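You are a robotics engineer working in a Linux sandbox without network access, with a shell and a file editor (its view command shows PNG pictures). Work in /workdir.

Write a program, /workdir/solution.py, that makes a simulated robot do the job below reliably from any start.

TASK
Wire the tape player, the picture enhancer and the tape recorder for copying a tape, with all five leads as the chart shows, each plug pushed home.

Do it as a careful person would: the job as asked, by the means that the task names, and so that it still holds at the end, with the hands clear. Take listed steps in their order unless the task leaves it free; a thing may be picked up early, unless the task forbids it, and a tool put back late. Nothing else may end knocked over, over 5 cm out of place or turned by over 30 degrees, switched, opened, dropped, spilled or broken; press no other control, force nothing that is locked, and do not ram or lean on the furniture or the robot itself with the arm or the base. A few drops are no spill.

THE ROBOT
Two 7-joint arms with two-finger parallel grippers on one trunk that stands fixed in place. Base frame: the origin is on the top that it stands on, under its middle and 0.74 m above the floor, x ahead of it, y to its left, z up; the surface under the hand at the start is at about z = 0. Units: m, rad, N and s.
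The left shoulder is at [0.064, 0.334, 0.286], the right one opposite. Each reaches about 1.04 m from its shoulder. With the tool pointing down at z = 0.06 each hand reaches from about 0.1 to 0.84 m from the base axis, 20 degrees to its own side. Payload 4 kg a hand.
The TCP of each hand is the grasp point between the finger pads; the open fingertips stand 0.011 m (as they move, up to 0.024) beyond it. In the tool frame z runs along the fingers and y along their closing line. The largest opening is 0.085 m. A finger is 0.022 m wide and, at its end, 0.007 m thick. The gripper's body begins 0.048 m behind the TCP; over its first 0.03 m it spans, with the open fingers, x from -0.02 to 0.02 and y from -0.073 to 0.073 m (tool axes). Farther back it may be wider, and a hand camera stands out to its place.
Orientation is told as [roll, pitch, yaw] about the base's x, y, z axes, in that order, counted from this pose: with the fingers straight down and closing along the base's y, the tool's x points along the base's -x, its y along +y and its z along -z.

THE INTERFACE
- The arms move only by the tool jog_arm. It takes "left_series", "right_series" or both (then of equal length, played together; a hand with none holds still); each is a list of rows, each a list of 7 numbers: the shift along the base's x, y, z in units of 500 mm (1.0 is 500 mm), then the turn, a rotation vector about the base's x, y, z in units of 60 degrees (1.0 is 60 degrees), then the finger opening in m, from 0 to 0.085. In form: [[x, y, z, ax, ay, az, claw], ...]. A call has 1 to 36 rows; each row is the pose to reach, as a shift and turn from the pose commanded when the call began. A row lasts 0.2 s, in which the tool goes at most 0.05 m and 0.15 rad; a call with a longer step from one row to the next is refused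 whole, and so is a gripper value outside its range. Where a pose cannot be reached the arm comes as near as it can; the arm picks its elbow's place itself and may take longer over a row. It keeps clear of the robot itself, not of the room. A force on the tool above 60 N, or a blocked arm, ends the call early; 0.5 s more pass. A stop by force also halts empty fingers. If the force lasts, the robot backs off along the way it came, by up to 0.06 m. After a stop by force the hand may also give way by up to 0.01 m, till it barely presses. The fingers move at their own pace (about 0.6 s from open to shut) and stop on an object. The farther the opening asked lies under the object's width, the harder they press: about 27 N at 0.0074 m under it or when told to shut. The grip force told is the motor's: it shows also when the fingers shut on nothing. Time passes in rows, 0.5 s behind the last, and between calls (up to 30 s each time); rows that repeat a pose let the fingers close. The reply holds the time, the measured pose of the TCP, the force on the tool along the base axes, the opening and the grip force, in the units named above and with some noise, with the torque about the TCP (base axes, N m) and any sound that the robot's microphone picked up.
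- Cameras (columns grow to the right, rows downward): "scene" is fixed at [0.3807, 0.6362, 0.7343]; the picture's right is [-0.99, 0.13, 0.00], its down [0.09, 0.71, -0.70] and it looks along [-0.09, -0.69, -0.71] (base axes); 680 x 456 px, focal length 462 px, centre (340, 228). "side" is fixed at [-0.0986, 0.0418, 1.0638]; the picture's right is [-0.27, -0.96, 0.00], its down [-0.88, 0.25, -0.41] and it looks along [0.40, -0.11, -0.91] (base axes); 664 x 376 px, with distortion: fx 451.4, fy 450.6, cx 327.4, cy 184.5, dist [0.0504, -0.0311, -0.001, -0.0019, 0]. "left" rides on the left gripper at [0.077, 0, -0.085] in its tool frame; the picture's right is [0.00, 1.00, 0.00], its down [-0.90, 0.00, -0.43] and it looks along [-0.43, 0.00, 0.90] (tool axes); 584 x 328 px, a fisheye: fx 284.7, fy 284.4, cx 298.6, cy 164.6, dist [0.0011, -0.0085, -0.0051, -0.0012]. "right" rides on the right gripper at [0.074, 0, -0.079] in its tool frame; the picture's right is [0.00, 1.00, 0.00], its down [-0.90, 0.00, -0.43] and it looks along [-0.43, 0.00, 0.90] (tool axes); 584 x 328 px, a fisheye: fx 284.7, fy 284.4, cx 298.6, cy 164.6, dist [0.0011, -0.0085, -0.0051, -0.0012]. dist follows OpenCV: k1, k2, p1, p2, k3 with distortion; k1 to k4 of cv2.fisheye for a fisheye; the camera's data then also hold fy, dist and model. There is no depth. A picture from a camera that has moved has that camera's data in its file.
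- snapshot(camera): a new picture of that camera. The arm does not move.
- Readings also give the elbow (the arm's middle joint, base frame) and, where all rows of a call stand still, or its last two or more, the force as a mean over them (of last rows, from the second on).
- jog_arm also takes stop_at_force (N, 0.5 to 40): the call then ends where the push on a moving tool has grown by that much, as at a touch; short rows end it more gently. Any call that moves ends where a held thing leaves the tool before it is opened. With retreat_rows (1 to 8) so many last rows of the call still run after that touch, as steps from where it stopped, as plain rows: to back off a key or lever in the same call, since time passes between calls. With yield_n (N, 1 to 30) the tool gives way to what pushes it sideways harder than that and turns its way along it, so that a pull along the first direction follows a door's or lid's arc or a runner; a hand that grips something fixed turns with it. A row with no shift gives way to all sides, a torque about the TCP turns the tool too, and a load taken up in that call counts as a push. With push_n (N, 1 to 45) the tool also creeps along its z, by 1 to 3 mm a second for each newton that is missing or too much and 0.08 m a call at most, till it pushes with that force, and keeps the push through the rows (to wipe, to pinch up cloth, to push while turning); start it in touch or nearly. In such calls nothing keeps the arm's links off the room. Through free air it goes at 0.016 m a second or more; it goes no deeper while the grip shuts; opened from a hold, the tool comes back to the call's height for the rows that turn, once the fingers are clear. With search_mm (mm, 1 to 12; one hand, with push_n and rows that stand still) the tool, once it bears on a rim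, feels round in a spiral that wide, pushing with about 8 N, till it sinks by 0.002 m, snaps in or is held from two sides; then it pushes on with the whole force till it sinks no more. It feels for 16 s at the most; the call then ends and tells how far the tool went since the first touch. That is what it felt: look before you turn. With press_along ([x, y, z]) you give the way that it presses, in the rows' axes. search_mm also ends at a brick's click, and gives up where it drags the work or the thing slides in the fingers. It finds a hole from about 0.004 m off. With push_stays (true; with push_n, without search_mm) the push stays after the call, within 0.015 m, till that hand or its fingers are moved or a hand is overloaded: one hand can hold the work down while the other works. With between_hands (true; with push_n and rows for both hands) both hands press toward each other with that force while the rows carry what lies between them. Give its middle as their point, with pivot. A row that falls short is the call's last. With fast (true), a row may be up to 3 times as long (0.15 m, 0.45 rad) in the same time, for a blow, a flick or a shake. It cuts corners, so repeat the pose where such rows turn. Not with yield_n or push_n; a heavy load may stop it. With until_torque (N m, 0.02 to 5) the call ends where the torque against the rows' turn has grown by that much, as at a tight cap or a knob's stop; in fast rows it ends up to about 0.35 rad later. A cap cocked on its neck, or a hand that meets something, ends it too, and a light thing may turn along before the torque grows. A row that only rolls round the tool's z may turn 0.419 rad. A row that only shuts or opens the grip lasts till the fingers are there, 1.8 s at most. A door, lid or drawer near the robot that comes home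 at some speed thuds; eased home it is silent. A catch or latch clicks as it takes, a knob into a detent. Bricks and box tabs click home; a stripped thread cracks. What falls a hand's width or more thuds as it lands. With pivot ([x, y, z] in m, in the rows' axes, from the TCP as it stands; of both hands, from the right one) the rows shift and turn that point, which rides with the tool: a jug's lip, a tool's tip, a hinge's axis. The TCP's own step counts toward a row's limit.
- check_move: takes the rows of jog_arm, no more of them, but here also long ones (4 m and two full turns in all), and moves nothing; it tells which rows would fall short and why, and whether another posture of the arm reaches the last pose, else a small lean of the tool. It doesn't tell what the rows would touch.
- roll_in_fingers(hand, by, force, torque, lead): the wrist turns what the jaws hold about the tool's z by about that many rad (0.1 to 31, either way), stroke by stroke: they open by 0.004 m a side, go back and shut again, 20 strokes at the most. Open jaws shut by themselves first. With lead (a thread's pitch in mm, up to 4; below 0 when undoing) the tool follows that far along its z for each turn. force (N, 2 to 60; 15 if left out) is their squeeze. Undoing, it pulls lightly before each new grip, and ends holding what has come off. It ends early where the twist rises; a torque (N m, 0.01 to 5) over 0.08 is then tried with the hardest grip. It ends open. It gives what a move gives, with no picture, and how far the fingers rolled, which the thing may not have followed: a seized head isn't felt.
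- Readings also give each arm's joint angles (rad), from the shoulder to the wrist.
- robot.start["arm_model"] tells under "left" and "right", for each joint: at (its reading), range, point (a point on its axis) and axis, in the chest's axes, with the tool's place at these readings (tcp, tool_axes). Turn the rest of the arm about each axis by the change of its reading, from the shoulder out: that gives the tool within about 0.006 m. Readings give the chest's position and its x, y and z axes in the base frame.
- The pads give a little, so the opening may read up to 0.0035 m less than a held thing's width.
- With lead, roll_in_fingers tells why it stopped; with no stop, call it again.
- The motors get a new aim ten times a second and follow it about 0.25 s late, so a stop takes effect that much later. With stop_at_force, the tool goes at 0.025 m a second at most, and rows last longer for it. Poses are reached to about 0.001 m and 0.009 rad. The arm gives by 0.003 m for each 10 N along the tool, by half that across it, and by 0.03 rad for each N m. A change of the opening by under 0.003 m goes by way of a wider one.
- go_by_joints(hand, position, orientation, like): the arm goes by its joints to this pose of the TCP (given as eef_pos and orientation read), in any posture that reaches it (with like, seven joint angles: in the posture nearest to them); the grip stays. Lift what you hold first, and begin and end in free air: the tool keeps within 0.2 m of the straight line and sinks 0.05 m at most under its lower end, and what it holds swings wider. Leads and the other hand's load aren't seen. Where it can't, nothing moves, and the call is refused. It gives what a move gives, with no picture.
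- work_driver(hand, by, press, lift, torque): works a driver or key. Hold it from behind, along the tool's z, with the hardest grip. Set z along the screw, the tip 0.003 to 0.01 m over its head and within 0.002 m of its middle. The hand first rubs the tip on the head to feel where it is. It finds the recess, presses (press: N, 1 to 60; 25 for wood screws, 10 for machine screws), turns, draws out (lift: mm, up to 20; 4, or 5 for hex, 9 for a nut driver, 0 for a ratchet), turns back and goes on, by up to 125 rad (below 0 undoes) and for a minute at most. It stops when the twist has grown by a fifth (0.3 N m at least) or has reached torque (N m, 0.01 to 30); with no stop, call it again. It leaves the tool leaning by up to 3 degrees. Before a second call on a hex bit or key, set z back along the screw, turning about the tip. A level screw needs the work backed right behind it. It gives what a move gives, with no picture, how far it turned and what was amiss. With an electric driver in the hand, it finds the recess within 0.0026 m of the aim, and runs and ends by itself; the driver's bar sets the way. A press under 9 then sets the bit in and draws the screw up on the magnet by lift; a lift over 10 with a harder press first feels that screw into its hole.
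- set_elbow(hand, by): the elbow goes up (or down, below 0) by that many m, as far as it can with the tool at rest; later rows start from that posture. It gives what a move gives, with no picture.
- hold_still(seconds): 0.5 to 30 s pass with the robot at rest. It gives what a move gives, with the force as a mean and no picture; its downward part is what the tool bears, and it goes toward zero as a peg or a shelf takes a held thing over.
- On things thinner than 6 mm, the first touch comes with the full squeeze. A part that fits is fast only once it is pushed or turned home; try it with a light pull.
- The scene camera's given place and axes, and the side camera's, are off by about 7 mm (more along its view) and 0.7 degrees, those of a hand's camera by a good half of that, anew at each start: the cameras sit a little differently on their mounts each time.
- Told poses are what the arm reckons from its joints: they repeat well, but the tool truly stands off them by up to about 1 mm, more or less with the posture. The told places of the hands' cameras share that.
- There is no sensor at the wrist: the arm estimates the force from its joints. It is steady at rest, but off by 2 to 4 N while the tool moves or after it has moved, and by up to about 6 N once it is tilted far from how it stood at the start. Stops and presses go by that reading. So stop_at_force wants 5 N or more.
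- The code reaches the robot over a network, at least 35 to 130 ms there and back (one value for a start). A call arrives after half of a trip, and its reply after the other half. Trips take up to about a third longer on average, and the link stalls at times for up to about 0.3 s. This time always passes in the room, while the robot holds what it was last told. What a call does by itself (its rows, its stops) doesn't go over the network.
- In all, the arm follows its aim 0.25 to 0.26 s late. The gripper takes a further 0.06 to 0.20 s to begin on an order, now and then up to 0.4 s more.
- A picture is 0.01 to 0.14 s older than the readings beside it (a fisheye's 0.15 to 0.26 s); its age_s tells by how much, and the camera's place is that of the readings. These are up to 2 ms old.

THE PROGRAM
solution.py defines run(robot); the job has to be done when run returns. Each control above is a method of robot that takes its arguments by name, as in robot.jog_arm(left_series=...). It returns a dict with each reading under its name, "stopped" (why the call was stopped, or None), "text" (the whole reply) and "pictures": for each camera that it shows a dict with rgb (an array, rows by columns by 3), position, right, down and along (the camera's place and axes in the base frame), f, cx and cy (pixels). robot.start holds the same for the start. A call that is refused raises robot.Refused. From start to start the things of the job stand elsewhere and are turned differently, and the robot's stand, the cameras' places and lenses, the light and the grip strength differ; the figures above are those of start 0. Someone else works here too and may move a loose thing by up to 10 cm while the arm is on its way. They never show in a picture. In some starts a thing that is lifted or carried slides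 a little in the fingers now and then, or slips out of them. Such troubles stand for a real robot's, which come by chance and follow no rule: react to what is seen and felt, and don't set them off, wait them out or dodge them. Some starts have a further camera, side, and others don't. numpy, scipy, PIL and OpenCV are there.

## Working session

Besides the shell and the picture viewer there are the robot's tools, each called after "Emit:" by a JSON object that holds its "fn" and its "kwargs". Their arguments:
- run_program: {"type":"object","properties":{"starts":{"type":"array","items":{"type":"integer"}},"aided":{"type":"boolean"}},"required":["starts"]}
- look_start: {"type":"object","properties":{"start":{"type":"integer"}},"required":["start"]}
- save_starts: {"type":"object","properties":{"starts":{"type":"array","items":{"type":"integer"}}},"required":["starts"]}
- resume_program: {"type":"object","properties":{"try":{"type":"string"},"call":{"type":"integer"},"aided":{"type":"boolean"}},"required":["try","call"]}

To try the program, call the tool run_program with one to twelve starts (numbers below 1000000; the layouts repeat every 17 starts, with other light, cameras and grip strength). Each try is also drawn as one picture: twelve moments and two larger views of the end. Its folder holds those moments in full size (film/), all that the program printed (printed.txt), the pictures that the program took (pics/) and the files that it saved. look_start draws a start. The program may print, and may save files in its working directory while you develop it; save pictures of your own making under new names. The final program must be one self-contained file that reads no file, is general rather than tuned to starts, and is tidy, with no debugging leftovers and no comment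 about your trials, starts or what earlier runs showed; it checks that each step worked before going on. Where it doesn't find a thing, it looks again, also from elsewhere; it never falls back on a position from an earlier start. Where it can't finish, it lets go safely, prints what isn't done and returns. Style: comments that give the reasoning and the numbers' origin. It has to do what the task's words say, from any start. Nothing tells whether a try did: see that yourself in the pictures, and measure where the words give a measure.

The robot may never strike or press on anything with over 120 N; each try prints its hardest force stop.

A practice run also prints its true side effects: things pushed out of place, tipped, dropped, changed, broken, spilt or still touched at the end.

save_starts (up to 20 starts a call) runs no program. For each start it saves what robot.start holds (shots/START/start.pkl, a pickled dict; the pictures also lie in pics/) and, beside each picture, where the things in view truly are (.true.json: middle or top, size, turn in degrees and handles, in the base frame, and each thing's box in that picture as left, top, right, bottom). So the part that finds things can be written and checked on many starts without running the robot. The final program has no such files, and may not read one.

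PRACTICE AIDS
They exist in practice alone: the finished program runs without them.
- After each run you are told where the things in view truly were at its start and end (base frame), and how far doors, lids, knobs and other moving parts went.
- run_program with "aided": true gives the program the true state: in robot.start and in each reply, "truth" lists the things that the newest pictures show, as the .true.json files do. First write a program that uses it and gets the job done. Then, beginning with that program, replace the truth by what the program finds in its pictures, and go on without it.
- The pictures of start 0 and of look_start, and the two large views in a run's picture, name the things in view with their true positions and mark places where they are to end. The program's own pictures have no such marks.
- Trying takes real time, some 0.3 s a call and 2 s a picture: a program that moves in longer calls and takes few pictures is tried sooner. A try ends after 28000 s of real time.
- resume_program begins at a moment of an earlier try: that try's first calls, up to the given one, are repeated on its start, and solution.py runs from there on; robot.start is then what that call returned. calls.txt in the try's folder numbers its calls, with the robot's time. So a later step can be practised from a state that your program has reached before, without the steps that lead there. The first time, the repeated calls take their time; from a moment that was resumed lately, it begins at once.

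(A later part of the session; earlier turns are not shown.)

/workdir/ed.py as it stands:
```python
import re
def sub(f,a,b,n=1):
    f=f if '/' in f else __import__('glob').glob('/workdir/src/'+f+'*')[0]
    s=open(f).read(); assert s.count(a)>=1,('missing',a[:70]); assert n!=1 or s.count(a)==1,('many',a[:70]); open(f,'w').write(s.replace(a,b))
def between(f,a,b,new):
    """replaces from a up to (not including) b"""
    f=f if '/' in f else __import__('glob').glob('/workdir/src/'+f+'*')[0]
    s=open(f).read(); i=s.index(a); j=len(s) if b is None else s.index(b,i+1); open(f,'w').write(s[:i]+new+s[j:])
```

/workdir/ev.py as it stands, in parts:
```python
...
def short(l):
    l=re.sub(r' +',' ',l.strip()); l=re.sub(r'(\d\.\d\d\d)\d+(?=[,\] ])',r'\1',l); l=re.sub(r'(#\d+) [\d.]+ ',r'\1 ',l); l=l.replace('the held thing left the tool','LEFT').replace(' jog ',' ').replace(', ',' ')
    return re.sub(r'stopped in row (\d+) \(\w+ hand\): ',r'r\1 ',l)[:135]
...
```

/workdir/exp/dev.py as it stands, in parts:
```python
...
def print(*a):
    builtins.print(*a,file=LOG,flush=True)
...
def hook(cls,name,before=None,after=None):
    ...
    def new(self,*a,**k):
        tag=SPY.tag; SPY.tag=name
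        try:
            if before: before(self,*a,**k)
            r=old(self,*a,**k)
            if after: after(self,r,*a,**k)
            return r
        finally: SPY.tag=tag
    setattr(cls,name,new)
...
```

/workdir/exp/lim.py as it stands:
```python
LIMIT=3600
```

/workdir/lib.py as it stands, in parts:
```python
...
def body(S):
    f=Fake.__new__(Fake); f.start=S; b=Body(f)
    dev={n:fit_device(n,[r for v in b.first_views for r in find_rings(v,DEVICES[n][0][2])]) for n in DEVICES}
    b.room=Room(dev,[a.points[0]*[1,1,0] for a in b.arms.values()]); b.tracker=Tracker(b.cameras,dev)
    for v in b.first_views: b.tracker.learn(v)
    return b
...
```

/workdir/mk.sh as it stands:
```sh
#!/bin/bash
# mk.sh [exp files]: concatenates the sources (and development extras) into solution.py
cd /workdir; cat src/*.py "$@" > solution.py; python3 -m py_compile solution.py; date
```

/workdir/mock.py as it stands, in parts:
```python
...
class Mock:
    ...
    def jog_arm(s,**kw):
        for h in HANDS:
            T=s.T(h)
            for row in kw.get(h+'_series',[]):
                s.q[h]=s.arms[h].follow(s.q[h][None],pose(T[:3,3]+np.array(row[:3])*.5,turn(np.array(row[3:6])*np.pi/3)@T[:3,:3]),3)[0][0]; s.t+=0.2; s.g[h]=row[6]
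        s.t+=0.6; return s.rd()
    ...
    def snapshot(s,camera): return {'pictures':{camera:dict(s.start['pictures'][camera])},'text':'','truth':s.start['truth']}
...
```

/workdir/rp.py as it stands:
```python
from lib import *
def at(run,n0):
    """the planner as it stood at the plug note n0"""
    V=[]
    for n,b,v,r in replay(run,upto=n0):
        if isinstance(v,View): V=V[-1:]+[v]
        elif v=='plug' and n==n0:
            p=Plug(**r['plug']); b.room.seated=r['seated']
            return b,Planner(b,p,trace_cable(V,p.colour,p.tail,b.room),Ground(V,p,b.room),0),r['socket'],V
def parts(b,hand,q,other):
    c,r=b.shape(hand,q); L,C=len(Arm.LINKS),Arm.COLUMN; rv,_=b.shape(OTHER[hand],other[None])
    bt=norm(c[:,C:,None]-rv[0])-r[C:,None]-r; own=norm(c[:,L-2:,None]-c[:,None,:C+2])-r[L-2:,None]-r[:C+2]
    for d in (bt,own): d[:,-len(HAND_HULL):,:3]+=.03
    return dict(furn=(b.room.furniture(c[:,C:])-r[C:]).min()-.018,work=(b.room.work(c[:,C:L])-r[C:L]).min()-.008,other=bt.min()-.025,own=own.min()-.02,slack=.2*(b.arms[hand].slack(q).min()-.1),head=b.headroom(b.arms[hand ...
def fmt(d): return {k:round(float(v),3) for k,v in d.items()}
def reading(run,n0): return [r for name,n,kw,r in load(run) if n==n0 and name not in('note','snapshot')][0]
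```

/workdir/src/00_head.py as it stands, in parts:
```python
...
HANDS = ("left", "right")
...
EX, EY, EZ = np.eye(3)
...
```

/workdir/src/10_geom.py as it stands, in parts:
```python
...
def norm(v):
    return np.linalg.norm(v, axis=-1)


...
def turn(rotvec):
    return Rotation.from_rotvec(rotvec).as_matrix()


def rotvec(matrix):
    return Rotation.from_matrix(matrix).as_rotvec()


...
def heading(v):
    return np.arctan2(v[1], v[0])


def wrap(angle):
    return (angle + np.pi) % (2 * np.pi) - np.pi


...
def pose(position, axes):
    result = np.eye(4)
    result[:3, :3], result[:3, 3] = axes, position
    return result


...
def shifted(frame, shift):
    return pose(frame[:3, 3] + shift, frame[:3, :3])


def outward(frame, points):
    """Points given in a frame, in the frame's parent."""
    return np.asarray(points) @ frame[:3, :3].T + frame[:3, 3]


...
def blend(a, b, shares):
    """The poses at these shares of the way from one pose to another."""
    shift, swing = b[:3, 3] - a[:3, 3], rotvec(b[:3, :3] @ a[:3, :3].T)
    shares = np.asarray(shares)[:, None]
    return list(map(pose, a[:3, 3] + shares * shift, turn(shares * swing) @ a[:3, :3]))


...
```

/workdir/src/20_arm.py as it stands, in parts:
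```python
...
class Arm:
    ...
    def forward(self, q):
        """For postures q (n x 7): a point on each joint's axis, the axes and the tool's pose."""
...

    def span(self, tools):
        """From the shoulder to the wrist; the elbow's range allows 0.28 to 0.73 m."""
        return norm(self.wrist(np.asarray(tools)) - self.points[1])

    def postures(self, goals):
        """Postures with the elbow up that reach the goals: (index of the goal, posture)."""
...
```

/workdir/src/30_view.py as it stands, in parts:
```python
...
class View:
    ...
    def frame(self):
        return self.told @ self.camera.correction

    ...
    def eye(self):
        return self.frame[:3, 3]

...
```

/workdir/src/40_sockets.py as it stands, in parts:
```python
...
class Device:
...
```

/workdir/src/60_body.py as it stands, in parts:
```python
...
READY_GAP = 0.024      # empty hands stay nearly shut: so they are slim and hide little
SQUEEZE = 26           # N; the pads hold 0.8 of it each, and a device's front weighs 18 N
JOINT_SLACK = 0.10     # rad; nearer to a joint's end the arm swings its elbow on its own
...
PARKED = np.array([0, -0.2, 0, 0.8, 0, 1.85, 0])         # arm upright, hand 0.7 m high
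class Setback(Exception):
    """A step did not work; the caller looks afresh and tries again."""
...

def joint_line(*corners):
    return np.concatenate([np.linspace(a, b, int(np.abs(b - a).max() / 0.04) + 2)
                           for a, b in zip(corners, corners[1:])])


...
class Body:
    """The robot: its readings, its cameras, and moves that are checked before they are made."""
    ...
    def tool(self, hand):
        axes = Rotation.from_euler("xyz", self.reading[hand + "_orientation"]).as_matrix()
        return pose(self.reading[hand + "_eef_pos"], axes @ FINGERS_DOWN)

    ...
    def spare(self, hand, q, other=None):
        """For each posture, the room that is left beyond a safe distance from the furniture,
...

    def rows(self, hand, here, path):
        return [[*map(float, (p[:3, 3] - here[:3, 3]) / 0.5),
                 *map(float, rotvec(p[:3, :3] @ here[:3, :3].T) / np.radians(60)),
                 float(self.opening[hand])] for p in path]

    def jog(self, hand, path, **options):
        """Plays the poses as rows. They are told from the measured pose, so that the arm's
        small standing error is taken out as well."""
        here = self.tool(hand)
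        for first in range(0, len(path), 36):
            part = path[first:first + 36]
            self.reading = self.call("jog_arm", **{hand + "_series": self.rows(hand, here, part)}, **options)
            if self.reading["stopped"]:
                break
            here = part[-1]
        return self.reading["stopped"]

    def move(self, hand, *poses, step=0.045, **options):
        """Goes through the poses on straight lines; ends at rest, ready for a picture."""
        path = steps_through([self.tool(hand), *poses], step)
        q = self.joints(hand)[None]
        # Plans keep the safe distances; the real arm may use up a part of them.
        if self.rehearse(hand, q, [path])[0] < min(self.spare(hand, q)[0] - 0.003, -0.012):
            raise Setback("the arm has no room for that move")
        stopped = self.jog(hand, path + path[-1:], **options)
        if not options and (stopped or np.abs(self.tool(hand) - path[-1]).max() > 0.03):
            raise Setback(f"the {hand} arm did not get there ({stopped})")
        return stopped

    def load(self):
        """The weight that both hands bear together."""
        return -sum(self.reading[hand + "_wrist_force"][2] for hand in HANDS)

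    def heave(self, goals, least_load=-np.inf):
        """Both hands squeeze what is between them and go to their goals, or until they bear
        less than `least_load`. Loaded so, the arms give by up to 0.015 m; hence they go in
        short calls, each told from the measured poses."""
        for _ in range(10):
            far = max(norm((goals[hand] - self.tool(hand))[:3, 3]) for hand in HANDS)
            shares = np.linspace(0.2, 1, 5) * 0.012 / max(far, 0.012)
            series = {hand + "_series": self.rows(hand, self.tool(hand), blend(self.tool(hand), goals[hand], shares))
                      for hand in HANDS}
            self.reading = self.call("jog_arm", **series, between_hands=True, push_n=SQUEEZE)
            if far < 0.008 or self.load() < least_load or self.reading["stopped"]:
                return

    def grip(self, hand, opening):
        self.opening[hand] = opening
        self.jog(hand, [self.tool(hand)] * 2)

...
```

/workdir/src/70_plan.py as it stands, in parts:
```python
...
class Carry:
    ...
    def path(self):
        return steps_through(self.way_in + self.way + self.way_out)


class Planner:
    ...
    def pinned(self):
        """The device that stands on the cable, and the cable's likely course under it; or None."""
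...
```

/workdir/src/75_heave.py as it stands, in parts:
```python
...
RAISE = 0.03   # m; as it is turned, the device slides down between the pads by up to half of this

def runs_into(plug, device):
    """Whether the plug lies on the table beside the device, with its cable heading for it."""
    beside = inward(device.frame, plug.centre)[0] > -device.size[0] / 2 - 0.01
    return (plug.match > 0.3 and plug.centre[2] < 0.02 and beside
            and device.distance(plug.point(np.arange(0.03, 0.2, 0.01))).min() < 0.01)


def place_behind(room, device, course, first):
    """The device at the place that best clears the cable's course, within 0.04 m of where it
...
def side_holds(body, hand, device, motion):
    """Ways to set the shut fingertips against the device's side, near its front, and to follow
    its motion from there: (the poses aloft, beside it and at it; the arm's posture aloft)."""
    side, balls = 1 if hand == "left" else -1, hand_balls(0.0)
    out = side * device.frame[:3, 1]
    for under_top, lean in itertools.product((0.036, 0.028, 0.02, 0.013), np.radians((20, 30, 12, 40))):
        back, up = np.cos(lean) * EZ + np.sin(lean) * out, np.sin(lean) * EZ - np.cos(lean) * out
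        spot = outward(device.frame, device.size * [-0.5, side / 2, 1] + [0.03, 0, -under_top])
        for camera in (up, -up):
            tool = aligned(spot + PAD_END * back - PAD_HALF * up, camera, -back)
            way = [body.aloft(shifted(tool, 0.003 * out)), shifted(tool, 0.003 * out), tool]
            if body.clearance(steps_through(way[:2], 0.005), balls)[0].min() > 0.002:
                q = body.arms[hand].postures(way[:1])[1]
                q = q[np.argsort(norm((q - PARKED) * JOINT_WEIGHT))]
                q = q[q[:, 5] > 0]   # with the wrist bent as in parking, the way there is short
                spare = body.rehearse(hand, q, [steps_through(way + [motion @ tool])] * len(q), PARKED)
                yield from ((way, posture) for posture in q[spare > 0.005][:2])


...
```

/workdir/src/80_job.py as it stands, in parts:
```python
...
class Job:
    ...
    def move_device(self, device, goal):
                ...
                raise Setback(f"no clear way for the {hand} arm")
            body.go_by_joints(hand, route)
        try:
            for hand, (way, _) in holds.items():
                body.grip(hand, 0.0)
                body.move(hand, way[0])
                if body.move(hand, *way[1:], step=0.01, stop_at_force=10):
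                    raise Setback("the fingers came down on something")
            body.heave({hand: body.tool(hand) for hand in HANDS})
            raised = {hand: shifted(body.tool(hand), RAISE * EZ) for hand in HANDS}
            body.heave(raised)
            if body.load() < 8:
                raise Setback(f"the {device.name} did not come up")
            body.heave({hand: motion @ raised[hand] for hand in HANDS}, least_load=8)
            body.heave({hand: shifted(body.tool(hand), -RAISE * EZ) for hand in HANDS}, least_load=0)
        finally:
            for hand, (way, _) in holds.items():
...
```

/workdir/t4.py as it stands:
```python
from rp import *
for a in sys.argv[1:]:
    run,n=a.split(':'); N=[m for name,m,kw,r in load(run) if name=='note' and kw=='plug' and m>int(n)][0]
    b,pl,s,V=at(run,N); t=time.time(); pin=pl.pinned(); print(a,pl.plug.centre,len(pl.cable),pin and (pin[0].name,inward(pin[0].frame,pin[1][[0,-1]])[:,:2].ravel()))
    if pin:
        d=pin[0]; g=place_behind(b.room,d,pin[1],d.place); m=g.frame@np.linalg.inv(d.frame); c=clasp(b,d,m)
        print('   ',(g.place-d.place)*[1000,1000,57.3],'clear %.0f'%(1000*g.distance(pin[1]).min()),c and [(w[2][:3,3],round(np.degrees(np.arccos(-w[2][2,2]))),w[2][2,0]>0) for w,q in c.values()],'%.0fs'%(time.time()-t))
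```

```bash
cd /workdir && python3 sm.py 19 16 33:520 50 30 20
```

```text
START 16
  #155 white r1 (391 -212 6) h-95 t0 !no way to take white plug wh
  #161 white r2 (392 -213 6) h-93 t0 g3 SHIFT r r0 l0 k25 st110>(338 -89 8) s-90 c3.3 !lead is caught. POP
  #262 white r3 (412 -202 6) h-90 t0 SHIFT l r0 l25 k0 st110>(345 -78 8) s-90 c2.7 !fingers, 0.0 mm apart POP PRESS3
  #326 green r2 (356 -30 70) h-124 t13 SEAT l r0 l32 k-12 s75 c4.5 !plug did not snap in.
  #357 green r3 (368 -153 7) h132 t3 SHIFT r r0 l-25 k0 st7>(299 -93 9) s112 c0.4 !fingers, 0.0 mm apart
  #378 green r4 (353 -159 6) h124 t0 SHIFT r r30 l25 k0 st74>(326 -300 11) s-90 c1.3
  #458 white r4 (331 -177 10) h-51 t-12 SHIFT l r0 l25 k0 st13>(345 -204 11) s-67 c0.1
  #570 blue r1 (303 -409 6) h-96 t0 SEAT r r0 l58 k0 s-120 c1.2 !fingers, 3.1 mm apart PRESS2
  #623 yellow e2 g7 !robot refused: it found no w
  #680 yellow e3 SHIFT r r0 l50 k0 st62>(272 156 31) s-151 c2.2 FOLLOW
START 33
  #160 white r1 (393 -212 6) h-94 t0 SHIFT l r0 l0 k0 st122>(325 -90 8) s-90 c2.6
  #207 white p1 (442 338 6) h81 t0 !no way to take white plug wh
  #218 white p2 (442 337 6) h83 t0 !no way to take white plug wh FOLLOW
  #257 white p3 SHIFT r r30 l-50 k0 st50>(403 -197 100) s128 c4.9 !fingers, 0.0 mm apart FOLLOW
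  #295 white p4 (442 337 6) h83 t0 !no way to take white plug wh
  #303 white p5 !robot refused: it found no w FOLLOW
  #316 white p6 (442 337 6) h83 t0 !no way to take white plug wh
  #344 white p7 SHIFT l r-30 l25 k0 st146>(355 -170 100) s172 c2.6 FOLLOW
  #375 white p8 (419 233 6) h82 t0 SHIFT r r0 l25 k0 st170>(351 76 8) s90 c2.7 !fingers came down on somethi POP
  #417 yellow p2 (602 50 14) h95 t-25 !no way to take yellow plug w
  #434 yellow p3 (602 52 12) h93 t-31 !no way to take yellow plug w FOLLOW
  #462 yellow p4 (602 52 12) h94 t-29 !no way to take yellow plug w FOLLOW
  #488 yellow p5 (602 52 12) h93 t-32 !no way to take yellow plug w FOLLOW
  #516 yellow p6 (602 51 12) h94 t-25 !no way to take yellow plug w FOLLOW
START 50
  #157 white r1 (392 -212 6) h-94 t0 !no way to take white plug wh
  #165 white r2 (393 -212 6) h-93 t0 !no way to take white plug wh
  #173 white r3 (392 -211 6) h-94 t0 SHIFT l r0 l25 k0 st98>(311 -167 8) s-90 c2.9
  #193 white r4 (285 -224 11) h-61 t-23 SHIFT l r0 l50 k0 st19>(323 -299 11) s-67 c0.3
  #245 white p1 (437 324 6) h84 t0 !no way to take white plug wh
  #252 white p2 SHIFT r r0 l25 k0 st50>(393 -231 100) s180 c4.5 !fingers, 0.0 mm apart FOLLOW
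  #269 white p3 (437 321 6) h83 t0 !no way to take white plug wh
  #301 white p4 SHIFT r r0 l-25 k0 st50>(403 -196 100) s148 c5.0 POP FOLLOW
  #348 white r6 (426 323 6) h84 t0 g3 SHIFT l r0 l-50 k25 st74>(345 248 8) s90 c3.2
  #383 white r7 (443 -189 85) h-2 t-8 g7 SEAT l r0 l58 k12 s-165 c3.2 !lead is caught.
  #463 white r8 (366 307 6) h120 t0 g3 SHIFT r r0 l0 k0 st13>(325 280 8) s112 c1.0
  #507 white r9 (324 288 6) h118 t0 g7 SEAT r r0 l50 k0 s-90 c1.9
  #596 white p5 g21 !no free white plug was found
  #763 white p6 FOLLOW
START 30
  #170 white r1 (399 -380 15) h-79 t-25 SEAT l r60 l58 k0 s-165 c3.0 !plug is not where it was mea
  #185 white r2 (402 -379 8) h-89 t7 !no way to take white plug wh
  #194 white r3 (402 -380 6) h-88 t0 !no way to take white plug wh
  #225 white r4 (395 -327 6) h-88 t0 SHIFT r r0 l50 k0 st50>(302 155 100) s-129 c1.8 !lead is caught. FOLLOW
  #261 white r5 (395 -327 6) h-88 t0 g3 SHIFT r r0 l0 k0 st230>(271 -59 8) s-67 c4.7 !lead is caught. POP
  #317 green r2 (499 -161 82) h-177 t0 SHIFT r r0 l-25 k0 st7>(499 -235 82) s-90 c0.4
  #347 green r3 (508 -234 82) h-148 t0 SHIFT r r0 l-25 k0 st7>(495 -240 82) s-90 c0.3
  #363 green r4 (501 -234 82) h-145 t0 SHIFT r r0 l-25 k0 st7>(501 -253 82) s-90 c0.3
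START 20
  #137 green r1 (450 -545 6) h-72 t0 SHIFT r r0 l25 k0 st7>(243 -509 8) s-135 c1.6
  #279 red r1 (306 -471 8) h-97 t5 SEAT r r0 l58 k0 s-90 c1.1 !fingers, 6.5 mm apart
```

```bash
cd /workdir && cat > exp/e8.py <<'E'

np.set_printoptions(precision=1,suppress=True,linewidth=170)
def run(robot):
    b=Body.__new__(Body); b.robot=robot; b.reading=robot.start; b.opening={h:0.0 for h in HANDS}; b.snaps=b.pops=0; body=b
    T0={h:b.tool(h) for h in HANDS}; old=b.call
    def call(*a,**k):
        b.reading=old(*a,**k)
        print(str(b.reading['stopped'])[:40],*[f"| d{1000*(b.tool(h)-T0[h])[:3,3]} r{np.degrees(rotvec(b.tool(h)[:3,:3]@T0[h][:3,:3].T))} F{np.array(b.reading[h+'_wrist_force'])}" for h in HANDS]); return b.reading
    d=Device('recorder',0.4132,-0.3409,0.0525); foot=outward(d.frame,[0.08,0.11,0])
    def M(a): return pose(foot,turn(np.radians(a)*EZ))@pose(-foot,np.eye(3))
    def go(A,B,n): call('jog_arm',**{h+'_series':b.rows(h,A[h],blend(A[h],B[h],np.arange(1,n+1)/n)) for h in HANDS},between_hands=True,push_n=26)
    go(T0,T0,6)
    U={h:shifted(T0[h],z*EZ) for h,z in zip(HANDS,(0.02,0.038))}
    go(T0,U,8); last=U
    for a in (5,10,15):
        N={h:M(a)@U[h] for h in HANDS}; go(last,N,6); last=N
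    for k in range(3):
        N={h:shifted(last[h],-z/3*EZ) for h,z in zip(HANDS,(0.02,0.038))}; go(last,N,4); last=N
E
./mk.sh exp/e8.py
```

```text
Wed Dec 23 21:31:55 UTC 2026
```

Emit:
{"fn": "resume_program", "kwargs": {"try": "019_start0", "call": 36}}

```text
start 0: the program ran to its end; ended at 115 s after 8 calls; force stops 1, the hardest at 60 N; side effects: dub recorder is still touched; picture: runs/024_start0/film.png
truly, at the start (base frame, m): yellow lead middle [0.275, 0.15, 0.002]; yellow plug middle [0.28, 0.322, 0.007], turned 2.0 degrees; yellow plug middle [0.271, -0.022, 0.007], turned 3.0 degrees; green lead middle [0.323, -0.346, 0.002]; green plug middle [0.272, -0.182, 0.007], turned -168.0 degrees; green plug middle [0.374, -0.51, 0.007], turned 22.0 degrees; white lead middle [0.183, -0.064, 0.002]; white plug middle [0.169, 0.261, 0.006], turned -179.0 degrees; white plug middle [0.196, -0.389, 0.006], turned -7.0 degrees; red lead middle [0.197, -0.066, 0.003]; red plug middle [0.224, 0.264, 0.007], turned 58.0 degrees; red plug middle [0.165, -0.395, 0.007], turned -7.0 degrees; blue lead middle [0.15, -0.168, 0.003]; blue plug middle [0.09, 0.23, 0.006], turned 8.0 degrees; blue plug middle [0.204, -0.567, 0.006], turned -173.0 degrees; wiring chart middle [0.578, -0.094, 0.186], turned -88.0 degrees
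truly, at the end (base frame, m): yellow lead middle [0.275, 0.15, 0.002]; yellow plug middle [0.28, 0.322, 0.007], turned 2.0 degrees; yellow plug middle [0.271, -0.022, 0.007], turned 3.0 degrees; green lead middle [0.329, -0.364, 0.002]; green plug middle [0.277, -0.2, 0.007], turned 21.0 degrees; green plug middle [0.383, -0.527, 0.007], turned -166.0 degrees; white lead middle [0.183, -0.064, 0.002]; white plug middle [0.169, 0.261, 0.006], turned -179.0 degrees; white plug middle [0.196, -0.389, 0.006], turned -7.0 degrees; red lead middle [0.197, -0.066, 0.003]; red plug middle [0.224, 0.264, 0.007], turned 58.0 degrees; red plug middle [0.165, -0.395, 0.007], turned -7.0 degrees; blue lead middle [0.15, -0.168, 0.003]; blue plug middle [0.09, 0.23, 0.006], turned 8.0 degrees; blue plug middle [0.204, -0.567, 0.006], turned -173.0 degrees; tape recorder middle [0.416, -0.357, 0.039], turned -81.0 degrees
None | d[ 0.  -1.2 -0.3] r[2.1 0.4 0.2] F[-5.9 26.  10.8] | d[-1.1  1.7  0.7] r[-1.9 -0.2 -0.6] F[ -3.  -25.6  -0.9]
None | d[ 1.6 -1.5  4.5] r[ 3.3  0.9 -0. ] F[-0.9 23.9 -9.2] | d[ 2.6  2.3 33.4] r[-3.  -0.8 -0.8] F[  1.9 -23.6 -13.9]
None | d[ -5.6 -25.3   8.4] r[2.7 1.  4.5] F[-8.2 21.   0. ] | d[21. 15. 39.] r[-0.1  0.   4.9] F[-2.1 -2.   2.7]
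stopped in row 6 (left hand): the arm wa | d[ -7.5 -27.2   9.2] r[7.1 1.4 9.7] F[0.8 0.9 1.1] | d[42.4 20.1 38.4] r[0.1 0.1 9.9] F[-0.7  0.3  3. ]
None | d[ -7.5 -29.9   9.9] r[11.4  2.8 14.7] F[-7.3 26.5  9.2] | d[61.4 31.5 37.7] r[ 0.1  0.5 14.9] F[-4.3 -0.4  5.8]
stopped in row 4 (left hand): the arm wa | d[ -7.2 -29.4  10.3] r[12.4  3.1 14.6] F[0.7 0.9 3. ] | d[61.6 32.  37.6] r[-1.3 -0.1 14.7] F[-1.3 -1.5  5. ]
None | d[ -7.2 -30.    9.6] r[13.7  3.4 14.3] F[-10.3  26.6  15.4] | d[60.9 35.4 36.7] r[-2.9 -1.  14.1] F[  0.5 -15.1  28.9]
stopped in row 4 (right hand): the force | d[ -5.8 -29.2   4.7] r[14.1  3.5 14.3] F[-0.4  3.2  2. ] | d[61.  35.6 37.2] r[-3.9 -1.3 14.2] F[ 0.  -1.2  7. ]
```

```bash
cd /workdir && cat > t9.py <<'E'
from rp import *
np.set_printoptions(precision=2,suppress=True,linewidth=200)
def tq(arm,q,F):
    p,d,t=arm.forward(q[None]); tip=t[0,:3,3]+0.02*t[0,:3,2]
    return (np.cross(tip-p[0],F)*d[0]).sum(1)
for a in sys.argv[1:]:
    run,n=a.split(':'); N=[m for name,m,kw,r in load(run) if name=='note' and kw=='plug' and m>int(n)][0]
    b,pl,s,V=at(run,N); pin=pl.pinned(); d=pin[0]; g=place_behind(b.room,d,pin[1],d.place); m=g.frame@np.linalg.inv(d.frame)
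    print(a,d.place,g.place-d.place,'wall',b.room.wall)
    r=[r for name,m_,kw,r in load(run) if name=='jog_arm' and kw.get('between_hands')][0]
    for h,sg in zip(HANDS,(1,-1)):
        q=np.array(r[h+'_joint angles']); print(' used',h,q,tq(b.arms[h],q,[0,26*sg,-10]))
        seen=[]
        for way,q in itertools.islice(side_holds(b,h,d,m),30):
            w=way[2]; key=(round(w[2,3],3),round(np.degrees(np.arccos(-w[2,2]))))
            if key in seen or len(seen)>3: continue
            seen.append(key)
            Q=b.arms[h].postures([w])[1]; Q=Q[(Q[:,5]>0)&(b.spare(h,Q,PARKED)>0)]
            print(' ',h,key,*['q3=%.1f:%s'%(q[2],np.abs(tq(b.arms[h],q,[0,26*sg,-10]))[[1,4,5]].round(1)) for q in Q[np.argsort(Q[:,2])][::2]])
E
export OMP_NUM_THREADS=1 OPENBLAS_NUM_THREADS=1; ./mk.sh; python3 t9.py 19.0:5 19.16:5 | cut -c1-260
```

```text
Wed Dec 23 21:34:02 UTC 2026
19.0:5 [ 0.41 -0.34  0.05] [0.02 0.   0.28] wall -0.7147033857929337
 used left [ 1.02  0.86 -0.2   1.36  0.21  0.76 -0.04] [-6.96 11.44  7.41 14.65  1.7   8.65  0.  ]
  left (np.float64(0.06), 12) q3=-1.3:[7.9 2.2 8.7] q3=-0.8:[9.  0.5 9. ] q3=-0.5:[10.2  1.2  8.9] q3=-0.3:[10.7  1.9  8.5] q3=0.2:[11.9  4.4  6. ] q3=0.4:[12.1  5.1  5.1] q3=0.8:[12.   6.7  3.3] q3=1.2:[11.6  8.4  1.9]
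  left (np.float64(0.068), 12) q3=-1.3:[7.8 2.2 8.7] q3=-0.9:[8.9 0.4 9. ] q3=-0.5:[10.   1.2  8.9] q3=-0.3:[10.5  2.   8.5] q3=0.2:[11.7  4.5  6.1] q3=0.4:[11.8  4.9  5.5] q3=0.7:[11.9  6.3  3.9] q3=1.1:[11.5  7.9  2.4]
  left (np.float64(0.074), 20) q3=-1.3:[6.8 2.8 8.6] q3=-0.9:[8.  0.8 9.1] q3=-0.4:[9.7 1.3 8.8] q3=-0.1:[10.7  2.7  7. ] q3=0.3:[11.6  4.6  3.6] q3=0.4:[11.7  5.2  2.8] q3=0.7:[11.7  6.5  1.4]
  left (np.float64(0.07), 30) q3=-1.3:[5.8 3.3 7.8] q3=-0.8:[7.4 1.  8.5] q3=-0.5:[8.9 0.5 8.6] q3=-0.3:[9.6 1.2 5.5] q3=-0.2:[10.2  1.9  2.1] q3=0.2:[11.5  3.9  1.8] q3=0.6:[11.8  5.6  2.5]
 used right [-0.53  0.68  0.09  1.77 -0.3   0.96  2.7 ] [-9.29  0.89 10.89 -6.79  5.02 -6.81 -0.  ]
  right (np.float64(0.058), 20) q3=-0.7:[3.5 5.9 3.2] q3=-0.2:[1.9 4.1 6.9] q3=0.0:[1.  3.3 7.9] q3=1.2:[3.1 1.7 9. ]
  right (np.float64(0.06), 12) q3=-0.9:[3.6 6.  0.1] q3=-0.4:[2.3 4.7 4. ] q3=-0.1:[0.9 3.7 6.5] q3=0.3:[0.6 2.7 8. ] q3=1.3:[3.7 1.4 8.9]
  right (np.float64(0.066), 20) q3=-0.7:[3.4 6.1 3.3] q3=-0.1:[1.5 4.  7.1] q3=0.1:[0.6 3.2 8. ] q3=1.2:[3.1 1.5 9. ]
  right (np.float64(0.068), 12) q3=-0.9:[3.5 6.2 0.1] q3=-0.7:[2.9 5.5 2. ] q3=-0.2:[1.  4.  6.1] q3=0.2:[0.5 3.  7.8] q3=1.3:[3.7 1.3 9. ]
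19.16:5 [0.51 0.22 0.02] [ 0.02  0.   -0.14] wall -0.6188558679046672
 used left [-0.47  0.71 -0.23  1.77 -0.21  0.81  2.11] [-11.23   1.32  13.27  -3.22   6.03  -3.89  -0.  ]
  left (np.float64(0.058), 20) q3=-1.3:[3.6 6.2 5.4] q3=-0.9:[2.6 5.7 1.5] q3=-0.7:[1.8 5.4 1. ] q3=-0.4:[0.4 4.9 4. ] q3=-0.1:[0.9 4.4 5.9] q3=0.2:[2.5 3.8 7.4] q3=0.8:[4.8 2.6 8.7]
  left (np.float64(0.054), 30) q3=-1.3:[4.3 6.8 3.7] q3=-0.9:[3.5 6.1 0.3] q3=-0.5:[1.6 4.9 5.2] q3=-0.3:[0.7 4.4 6.4] q3=0.2:[1.5 3.3 8.1]
  left (np.float64(0.06), 12) q3=-1.3:[3.  5.5 6.4] q3=-0.8:[1.7 5.3 3. ] q3=-0.4:[0.1 4.9 1.1] q3=-0.2:[1.4 4.6 3.6] q3=0.1:[2.9 4.2 5.7] q3=0.3:[3.5 4.1 6.3] q3=0.8:[5.4 3.2 8.1] q3=1.3:[6.4 2.1 8.8]
  left (np.float64(0.05), 40) q3=-1.3:[4.7 7.1 2.1] q3=-1.0:[4.1 6.2 1.6] q3=-0.6:[2.9 5.1 5. ] q3=-0.3:[1.4 4.  7. ] q3=0.1:[0.5 2.7 8.1] q3=0.5:[2.4 1.6 8.5]
 used right [ 0.59  0.77 -0.16  1.65 -0.25  0.51  0.96] [-10.25   9.1   11.85  11.54   3.93   4.37  -0.  ]
  right (np.float64(0.058), 20) q3=-1.4:[4.1 0.1 9.2] q3=-1.0:[4.9 1.  9.1] q3=-0.9:[5.6 1.7 8.7] q3=-0.4:[7.6 3.3 6.1] q3=0.0:[9.6 4.9 1.8] q3=0.7:[11.1  6.9  1.9] q3=1.2:[11.3  8.3  3. ]
  right (np.float64(0.06), 12) q3=-1.3:[5.2 0.1 9.1] q3=-0.8:[6.5 1.8 8.7] q3=-0.6:[7.4 2.6 8.2] q3=-0.1:[9.6 4.6 5.2] q3=0.4:[10.9  6.3  1.9] q3=1.0:[11.2  8.2  0.9]
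  right (np.float64(0.066), 20) q3=-1.4:[4.1 0.  9.2] q3=-0.9:[5.4 1.7 8.7] q3=-0.7:[6.4 2.6 7.8] q3=-0.2:[8.6 4.2 3.9] q3=0.3:[10.4  5.9  0.2] q3=1.0:[11.1  7.9  2.6]
  right (np.float64(0.062), 30) q3=-1.4:[2.7 0.  9.1] q3=-0.9:[4.1 1.4 8.5] q3=-0.7:[5.2 2.2 6.4] q3=-0.4:[6.8 3.2 1.4] q3=0.6:[10.7  6.1  4.4] q3=1.1:[11.1  7.5  4.7]
```

```bash
cd /workdir && cat > /tmp/e.py <<'E'
from ed import *
between('60','    def rows(self','    def move(self','''    def jog(self, hand, path, **options):
        """Plays the poses as rows. They are told from the measured pose, so that the arm's
        small standing error is taken out as well."""
        here = self.tool(hand)
        for first in range(0, len(path), 36):
            part = path[first:first + 36]
            rows = [row((p - here)[:3, 3], rotvec(p[:3, :3] @ here[:3, :3].T), self.opening[hand])
                    for p in part]
            self.reading = self.call("jog_arm", **{hand + "_series": rows}, **options)
            if self.reading["stopped"]:
                break
            here = part[-1]
        return self.reading["stopped"]

''')
sub('60','def joint_line(','''def row(shift, swing, opening):
    """A row of jog_arm."""
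    return np.r_[shift / 0.5, swing / np.radians(60), opening].tolist()


def joint_line(''')
between('60','    def heave(self','    def grip(self','''    def hands(self):
        return np.array([self.reading[hand + "_eef_pos"] for hand in HANDS])

    def heave(self, goals, least_load=-np.inf):
        """Both hands squeeze what is between them and go to their goals, or until they bear
        less than `least_load`. Loaded so, the arms give unevenly, and the hand that is higher
        would slip; hence they go in short calls, each told from the measured places."""
        for _ in range(10):
            shifts = goals - self.hands()
            spin = wrap(heading(np.subtract(*goals)) - heading(np.subtract(*self.hands())))
            shares = np.linspace(0.2, 1, 5) * 0.012 / max(*norm(shifts), 0.012)
            series = {hand + "_series": [row(s * shift, s * spin * EZ, 0.0) for s in shares]
                      for hand, shift in zip(HANDS, shifts)}
            self.reading = self.call("jog_arm", **series, between_hands=True, push_n=SQUEEZE)
            if max(norm(shifts)) < 0.008 or self.load() < least_load or self.reading["stopped"]:
                return

''')
between('80','            body.heave({hand: body.tool(hand) for','        finally:','''            body.heave(body.hands())
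            raised = body.hands() + RAISE * EZ
            body.heave(raised)
            if body.load() < 8:
                raise Setback(f"the {device.name} did not come up")
            body.heave(outward(motion, raised), least_load=8)
            body.heave(body.hands() - RAISE * EZ, least_load=0)
''')
between('75','RAISE = ','\n\n\ndef runs_into','RAISE = 0.024   # m; the device may slide down between the pads by half of this')
sub('60',"SQUEEZE = 26           # N; the pads hold 0.8 of it each, and a device's front weighs 18 N","SQUEEZE = 28           # N; the pads hold 0.6 of it each, and a device's front weighs 19 N")
sub('75','''                q = q[q[:, 5] > 0]   # with the wrist bent as in parking, the way there is short
''','''                # With the wrist bent as in parking, the way there is short. Its joints give way
                # at about 8 N m, so two of them have to share the squeeze.
                q = q[(q[:, 5] > 0) & (SQUEEZE * body.arms[hand].wrist_lever(q, out) < 6.5)]
''')
sub('20','    def span(self','''    def wrist_lever(self, q, way):
        """The longest lever that a force on the tool, along `way`, has about a wrist joint."""
        points, directions, tool = self.forward(q)
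        levers = (np.cross(tool[:, None, :3, 3] - points, way) * directions).sum(2)
        return np.abs(levers[:, 4:]).max(1)

    def span(self''')
E
python3 -c "
import sys; sys.path.insert(0,'/workdir'); exec(open('/tmp/e.py').read())"
sed -i 's/w\[2\]\[2,0\]>0) for w,q in c.values()/w[2][2,0]>0,q.round(1)) for w,q in c.values()/' t4.py
export OMP_NUM_THREADS=1 OPENBLAS_NUM_THREADS=1; ./mk.sh; python3 t4.py 19.0:5 19.16:5 19.13:5 19.3:5
cat > exp/e7.py <<'E'

def dev(end):
    for c in ('right','left','scene'):
        T=SPY.snapshot(camera=c)['truth']; o=[(t['name'][5:8],t['centre'],t['yaw'],t['foot_top_z']) for t in T if t['name'].endswith(end)]
        if o: return o
    return []
def advance(self,s):
    print('P end',*dev('player'),*dev('recorder')); raise TimeoutError()
Job.advance=advance
hook(Body,'heave',None,lambda b,r,g,least_load=0:print('  H',b.hands().ravel(),*[b.reading[h+'_wrist_force'] for h in HANDS]))
E
./mk.sh exp/dev.py exp/lim.py exp/e7.py
```

```text
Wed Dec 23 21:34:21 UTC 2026
19.0:5 [ 0.3732 -0.5126  0.0065] 3 ('recorder', array([-0.0576, -0.1272, -0.1142,  0.1111]))
    [20.      0.     16.0012] clear 4 [(array([ 0.3398, -0.2044,  0.06  ]), 12, np.True_, array([ 1.2,  0.7,  0.3,  1.4, -0.4,  0.9,  0.7])), (array([ 0.355 , -0.4882,  0.0576]), 20, np.True_, array([-0.8,  0.5, -0.1,  1.9, -0.2,  1. ,  2.5]))] 0s
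19.16:5 [0.4471 0.4509 0.0065] 14 ('player', array([-0.0665,  0.1282, -0.0747, -0.1167]))
    [24.      0.     -8.0006] clear -11 [(array([0.4456, 0.3656, 0.0576]), 20, np.True_, array([-0.5,  0.5, -0.2,  1.9, -0.3,  0.9,  2.1])), (array([0.4526, 0.0787, 0.0576]), 20, np.True_, array([ 0.5,  0.6, -0.2,  1.6, -0.2,  0.7,  1.1]))] 0s
19.13:5 [ 0.4228 -0.4293  0.0087] 23 ('recorder', array([-0.0924, -0.1256, -0.1336,  0.1159]))
    [0.     0.     8.0006] clear 14 [(array([ 0.4364, -0.1137,  0.0576]), 20, np.True_, array([ 0.4,  0.7, -0.5,  1.6,  0.1,  0.7,  0.7])), (array([ 0.438 , -0.4006,  0.0576]), 20, np.True_, array([-0.6,  0.5, -0.2,  1.9, -0.3,  1. ,  2.2]))] 0s
19.3:5 [ 0.529  -0.0714  0.0665] 35 None
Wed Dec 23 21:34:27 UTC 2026
```

Emit:
{"fn": "run_program", "kwargs": {"starts": [0,17,34,51,16,33], "aided": true}}

```text
start 0: the program ran to its end; ended at 115 s after 51 calls; force stops 0; side effects: none; picture: runs/025_start0/film.png
truly, at the start (base frame, m): yellow lead middle [0.275, 0.15, 0.002]; yellow plug middle [0.28, 0.322, 0.007], turned 2.0 degrees; yellow plug middle [0.271, -0.022, 0.007], turned 3.0 degrees; green lead middle [0.323, -0.346, 0.002]; green plug middle [0.272, -0.182, 0.007], turned -168.0 degrees; green plug middle [0.374, -0.51, 0.007], turned 22.0 degrees; white lead middle [0.183, -0.064, 0.002]; white plug middle [0.169, 0.261, 0.006], turned -179.0 degrees; white plug middle [0.196, -0.389, 0.006], turned -7.0 degrees; red lead middle [0.197, -0.066, 0.003]; red plug middle [0.224, 0.264, 0.007], turned 58.0 degrees; red plug middle [0.165, -0.395, 0.007], turned -7.0 degrees; blue lead middle [0.15, -0.168, 0.003]; blue plug middle [0.09, 0.23, 0.006], turned 8.0 degrees; blue plug middle [0.204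, -0.567, 0.006], turned -173.0 degrees; wiring chart middle [0.578, -0.094, 0.186], turned -88.0 degrees
truly, at the end (base frame, m): yellow lead middle [0.275, 0.15, 0.002]; yellow plug middle [0.28, 0.322, 0.007], turned 2.0 degrees; yellow plug middle [0.271, -0.022, 0.007], turned 3.0 degrees; green lead middle [0.323, -0.346, 0.002]; green plug middle [0.272, -0.182, 0.007], turned 21.0 degrees; green plug middle [0.374, -0.51, 0.007], turned 28.0 degrees; white lead middle [0.183, -0.064, 0.002]; white plug middle [0.169, 0.261, 0.006], turned -179.0 degrees; white plug middle [0.196, -0.389, 0.006], turned -7.0 degrees; red lead middle [0.197, -0.066, 0.003]; red plug middle [0.224, 0.264, 0.007], turned 58.0 degrees; red plug middle [0.165, -0.395, 0.007], turned -7.0 degrees; blue lead middle [0.15, -0.168, 0.003]; blue plug middle [0.09, 0.23, 0.006], turned 8.0 degrees; blue plug middle [0.204, -0.567, 0.006], turned -173.0 degrees; picture enhancer middle [0.376, -0.113, 0.03], turned -89.0 degrees
ile "solution.py", line 2195, in advance
    print('P end',*dev('player'),*dev('recorder')); raise TimeoutError()
                                                    ^^^^^^^^^^^^^^^^^^^^
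TimeoutError

seated 0 tries [1, 0, 0, 0, 0, 0, 0, 0, 0, 0] wall 174

start 17: the program ran to its end; ended at 95 s after 51 calls; force stops 0; side effects: none; picture: runs/025_start17/film.png
truly, at the start (base frame, m): yellow lead middle [0.275, 0.15, 0.002]; yellow plug middle [0.28, 0.322, 0.007], turned 2.0 degrees; yellow plug middle [0.271, -0.022, 0.007], turned 3.0 degrees; green lead middle [0.323, -0.346, 0.002]; green plug middle [0.272, -0.182, 0.007], turned -168.0 degrees; green plug middle [0.374, -0.51, 0.007], turned 22.0 degrees; white lead middle [0.183, -0.064, 0.002]; white plug middle [0.169, 0.261, 0.006], turned -179.0 degrees; white plug middle [0.196, -0.389, 0.006], turned -7.0 degrees; red lead middle [0.197, -0.066, 0.003]; red plug middle [0.224, 0.264, 0.007], turned 58.0 degrees; red plug middle [0.165, -0.395, 0.007], turned -7.0 degrees; blue lead middle [0.15, -0.168, 0.003]; blue plug middle [0.09, 0.23, 0.006], turned 8.0 degrees; blue plug middle [0.204, -0.567, 0.006], turned -173.0 degrees; wiring chart middle [0.578, -0.094, 0.186], turned -88.0 degrees
truly, at the end (base frame, m): yellow lead middle [0.275, 0.15, 0.002]; yellow plug middle [0.28, 0.322, 0.007], turned 2.0 degrees; yellow plug middle [0.271, -0.022, 0.007], turned 3.0 degrees; green lead middle [0.323, -0.346, 0.002]; green plug middle [0.272, -0.182, 0.007], turned 25.0 degrees; green plug middle [0.374, -0.51, 0.007], turned 32.0 degrees; white lead middle [0.183, -0.064, 0.002]; white plug middle [0.169, 0.261, 0.006], turned -179.0 degrees; white plug middle [0.196, -0.389, 0.006], turned -7.0 degrees; red lead middle [0.197, -0.066, 0.003]; red plug middle [0.224, 0.264, 0.007], turned 58.0 degrees; red plug middle [0.165, -0.395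, 0.007], turned -7.0 degrees; blue lead middle [0.15, -0.168, 0.003]; blue plug middle [0.09, 0.23, 0.006], turned 8.0 degrees; blue plug middle [0.204, -0.567, 0.006], turned -173.0 degrees; picture enhancer middle [0.376, -0.113, 0.03], turned -89.0 degrees
ile "solution.py", line 2195, in advance
    print('P end',*dev('player'),*dev('recorder')); raise TimeoutError()
                                                    ^^^^^^^^^^^^^^^^^^^^
TimeoutError

seated 0 tries [1, 0, 0, 0, 0, 0, 0, 0, 0, 0] wall 159

start 34: the program ran to its end; ended at 104 s after 54 calls; force stops 0; side effects: none; picture: runs/025_start34/film.png
truly, at the start (base frame, m): yellow lead middle [0.275, 0.15, 0.002]; yellow plug middle [0.28, 0.322, 0.007], turned 2.0 degrees; yellow plug middle [0.271, -0.022, 0.007], turned 3.0 degrees; green lead middle [0.323, -0.346, 0.002]; green plug middle [0.272, -0.182, 0.007], turned -168.0 degrees; green plug middle [0.374, -0.51, 0.007], turned 22.0 degrees; white lead middle [0.183, -0.064, 0.002]; white plug middle [0.169, 0.261, 0.006], turned -179.0 degrees; white plug middle [0.196, -0.389, 0.006], turned -7.0 degrees; red lead middle [0.197, -0.066, 0.003]; red plug middle [0.224, 0.264, 0.007], turned 58.0 degrees; red plug middle [0.165, -0.395, 0.007], turned -7.0 degrees; blue lead middle [0.15, -0.168, 0.003]; blue plug middle [0.09, 0.23, 0.006], turned 8.0 degrees; blue plug middle [0.204, -0.567, 0.006], turned -173.0 degrees; wiring chart middle [0.578, -0.094, 0.186], turned -88.0 degrees
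truly, at the end (base frame, m): yellow lead middle [0.275, 0.15, 0.002]; yellow plug middle [0.28, 0.322, 0.007], turned 2.0 degrees; yellow plug middle [0.271, -0.022, 0.007], turned 3.0 degrees; green lead middle [0.323, -0.346, 0.002]; green plug middle [0.272, -0.182, 0.007], turned 27.0 degrees; green plug middle [0.374, -0.51, 0.007], turned 29.0 degrees; white lead middle [0.183, -0.064, 0.002]; white plug middle [0.169, 0.261, 0.006], turned -179.0 degrees; white plug middle [0.196, -0.389, 0.006], turned -7.0 degrees; red lead middle [0.197, -0.066, 0.003]; red plug middle [0.224, 0.264, 0.007], turned 58.0 degrees; red plug middle [0.165, -0.395, 0.007], turned -7.0 degrees; blue lead middle [0.15, -0.168, 0.003]; blue plug middle [0.09, 0.23, 0.006], turned 8.0 degrees; blue plug middle [0.204, -0.567, 0.006], turned -173.0 degrees; picture enhancer middle [0.376, -0.113, 0.03], turned -89.0 degrees
ile "solution.py", line 2195, in advance
    print('P end',*dev('player'),*dev('recorder')); raise TimeoutError()
                                                    ^^^^^^^^^^^^^^^^^^^^
TimeoutError

seated 0 tries [1, 0, 0, 0, 0, 0, 0, 0, 0, 0] wall 162

start 51: the program ran to its end; ended at 96 s after 52 calls; force stops 0; side effects: none; picture: runs/025_start51/film.png
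truly, at the start (base frame, m): yellow lead middle [0.276, 0.15, 0.002]; yellow plug middle [0.28, 0.322, 0.007], turned 2.0 degrees; yellow plug middle [0.271, -0.022, 0.007], turned 3.0 degrees; green lead middle [0.322, -0.346, 0.002]; green plug middle [0.272, -0.182, 0.007], turned -169.0 degrees; green plug middle [0.374, -0.51, 0.007], turned 22.0 degrees; white lead middle [0.183, -0.064, 0.002]; white plug middle [0.169, 0.26, 0.006], turned -180.0 degrees; white plug middle [0.196, -0.389, 0.006], turned -7.0 degrees; red lead middle [0.197, -0.066, 0.003]; red plug middle [0.224, 0.264, 0.007], turned 58.0 degrees; red plug middle [0.165, -0.395, 0.007], turned -7.0 degrees; blue lead middle [0.15, -0.168, 0.003]; blue plug middle [0.09, 0.23, 0.006], turned 8.0 degrees; blue plug middle [0.203, -0.567, 0.006], turned -173.0 degrees; wiring chart middle [0.578, -0.094, 0.186], turned -88.0 degrees
truly, at the end (base frame, m): yellow lead middle [0.276, 0.15, 0.002]; yellow plug middle [0.28, 0.322, 0.007], turned 2.0 degrees; yellow plug middle [0.271, -0.022, 0.007], turned 3.0 degrees; green lead middle [0.323, -0.346, 0.002]; green plug middle [0.272, -0.182, 0.007], turned 24.0 degrees; green plug middle [0.374, -0.51, 0.007], turned 32.0 degrees; white lead middle [0.183, -0.064, 0.002]; white plug middle [0.169, 0.26, 0.006], turned -180.0 degrees; white plug middle [0.196, -0.389, 0.006], turned -7.0 degrees; red lead middle [0.197, -0.066, 0.003]; red plug middle [0.224, 0.264, 0.007], turned 58.0 degrees; red plug middle [0.165, -0.395, 0.007], turned -7.0 degrees; blue lead middle [0.15, -0.168, 0.003]; blue plug middle [0.09, 0.23, 0.006], turned 8.0 degrees; blue plug middle [0.203, -0.567, 0.006], turned -173.0 degrees; picture enhancer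 middle [0.376, -0.113, 0.03], turned -89.0 degrees
ile "solution.py", line 2195, in advance
    print('P end',*dev('player'),*dev('recorder')); raise TimeoutError()
                                                    ^^^^^^^^^^^^^^^^^^^^
TimeoutError

seated 0 tries [1, 0, 0, 0, 0, 0, 0, 0, 0, 0] wall 159

start 16: the program ran to its end; ended at 94 s after 64 calls; force stops 0; side effects: none; picture: runs/025_start16/film.png
truly, at the start (base frame, m): yellow lead middle [0.362, 0.202, 0.002]; yellow plug middle [0.372, 0.374, 0.007], turned 0.0 degrees; yellow plug middle [0.353, 0.031, 0.007], turned 2.0 degrees; green lead middle [0.36, -0.263, 0.002]; green plug middle [0.376, -0.092, 0.007], turned 0.0 degrees; green plug middle [0.344, -0.434, 0.007], turned -2.0 degrees; white lead middle [0.421, 0.119, 0.002]; white plug middle [0.448, 0.45, 0.007], turned 174.0 degrees; white plug middle [0.394, -0.211, 0.006], turned -3.0 degrees; red lead middle [0.249, 0.045, 0.002]; red plug middle [0.296, 0.372, 0.006], turned -11.0 degrees; red plug middle [0.192, -0.278, 0.007], turned 173.0 degrees; blue lead middle [0.238, -0.08, 0.003]; blue plug middle [0.219, 0.312, 0.007], turned 160.0 degrees; blue plug middle [0.299, -0.472, 0.006], turned 6.0 degrees; tape recorder middle [0.517, -0.256, 0.038], turned -89.0 degrees
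truly, at the end (base frame, m): yellow lead middle [0.362, 0.202, 0.002]; yellow plug middle [0.372, 0.374, 0.007], turned 0.0 degrees; yellow plug middle [0.353, 0.031, 0.007], turned 2.0 degrees; green lead middle [0.36, -0.263, 0.002]; green plug middle [0.376, -0.092, 0.007], turned 0.0 degrees; green plug middle [0.344, -0.434, 0.007], turned -2.0 degrees; white lead middle [0.421, 0.119, 0.002]; white plug middle [0.447, 0.45, 0.007], turned 71.0 degrees; white plug middle [0.393, -0.211, 0.007], turned -2.0 degrees; red lead middle [0.249, 0.045, 0.002]; red plug middle [0.296, 0.372, 0.006], turned -11.0 degrees; red plug middle [0.192, -0.278, 0.007], turned 173.0 degrees; blue lead middle [0.238, -0.08, 0.003]; blue plug middle [0.219, 0.312, 0.007], turned 160.0 degrees; blue plug middle [0.299, -0.472, 0.006], turned 6.0 degrees; picture enhancer middle [0.473, -0.017, 0.031], turned -92.0 degrees
ile "solution.py", line 2195, in advance
    print('P end',*dev('player'),*dev('recorder')); raise TimeoutError()
                                                    ^^^^^^^^^^^^^^^^^^^^
TimeoutError

seated 0 tries [1, 0, 0, 0, 0, 0, 0, 0, 0, 0] wall 182

start 33: the program ran to its end; ended at 264 s after 163 calls; force stops 0; side effects: none; picture: runs/025_start33/film.png
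truly, at the start (base frame, m): yellow lead middle [0.362, 0.202, 0.002]; yellow plug middle [0.372, 0.374, 0.007], turned 0.0 degrees; yellow plug middle [0.353, 0.031, 0.007], turned 2.0 degrees; green lead middle [0.36, -0.263, 0.002]; green plug middle [0.376, -0.092, 0.007], turned 0.0 degrees; green plug middle [0.344, -0.434, 0.007], turned -2.0 degrees; white lead middle [0.421, 0.119, 0.002]; white plug middle [0.448, 0.449, 0.007], turned 174.0 degrees; white plug middle [0.394, -0.211, 0.006], turned -3.0 degrees; red lead middle [0.249, 0.045, 0.002]; red plug middle [0.296, 0.372, 0.006], turned -11.0 degrees; red plug middle [0.192, -0.278, 0.007], turned 173.0 degrees; blue lead middle [0.238, -0.08, 0.003]; blue plug middle [0.219, 0.312, 0.007], turned 160.0 degrees; blue plug middle [0.299, -0.472, 0.006], turned 6.0 degrees; tape player middle [0.512, 0.223, 0.038], turned -89.0 degrees
truly, at the end (base frame, m): yellow lead middle [0.362, 0.202, 0.002]; yellow plug middle [0.372, 0.374, 0.007], turned 0.0 degrees; yellow plug middle [0.353, 0.031, 0.007], turned 2.0 degrees; green lead middle [0.36, -0.263, 0.002]; green plug middle [0.376, -0.092, 0.007], turned 0.0 degrees; green plug middle [0.344, -0.434, 0.007], turned -2.0 degrees; white lead middle [0.423, 0.12, 0.002]; white plug middle [0.446, 0.451, 0.007], turned 3.0 degrees; white plug middle [0.393, -0.21, 0.007], turned -2.0 degrees; red lead middle [0.249, 0.045, 0.002]; red plug middle [0.296, 0.372, 0.006], turned -11.0 degrees; red plug middle [0.192, -0.278, 0.007], turned 173.0 degrees; blue lead middle [0.238, -0.08, 0.003]; blue plug middle [0.219, 0.312, 0.007], turned 160.0 degrees; blue plug middle [0.299, -0.472, 0.006], turned 6.0 degrees; picture enhancer middle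 [0.473, -0.017, 0.031], turned -93.0 degrees
ile "solution.py", line 2195, in advance
    print('P end',*dev('player'),*dev('recorder')); raise TimeoutError()
                                                    ^^^^^^^^^^^^^^^^^^^^
TimeoutError

seated 0 tries [1, 0, 0, 0, 0, 0, 0, 0, 0, 0] wall 515
```

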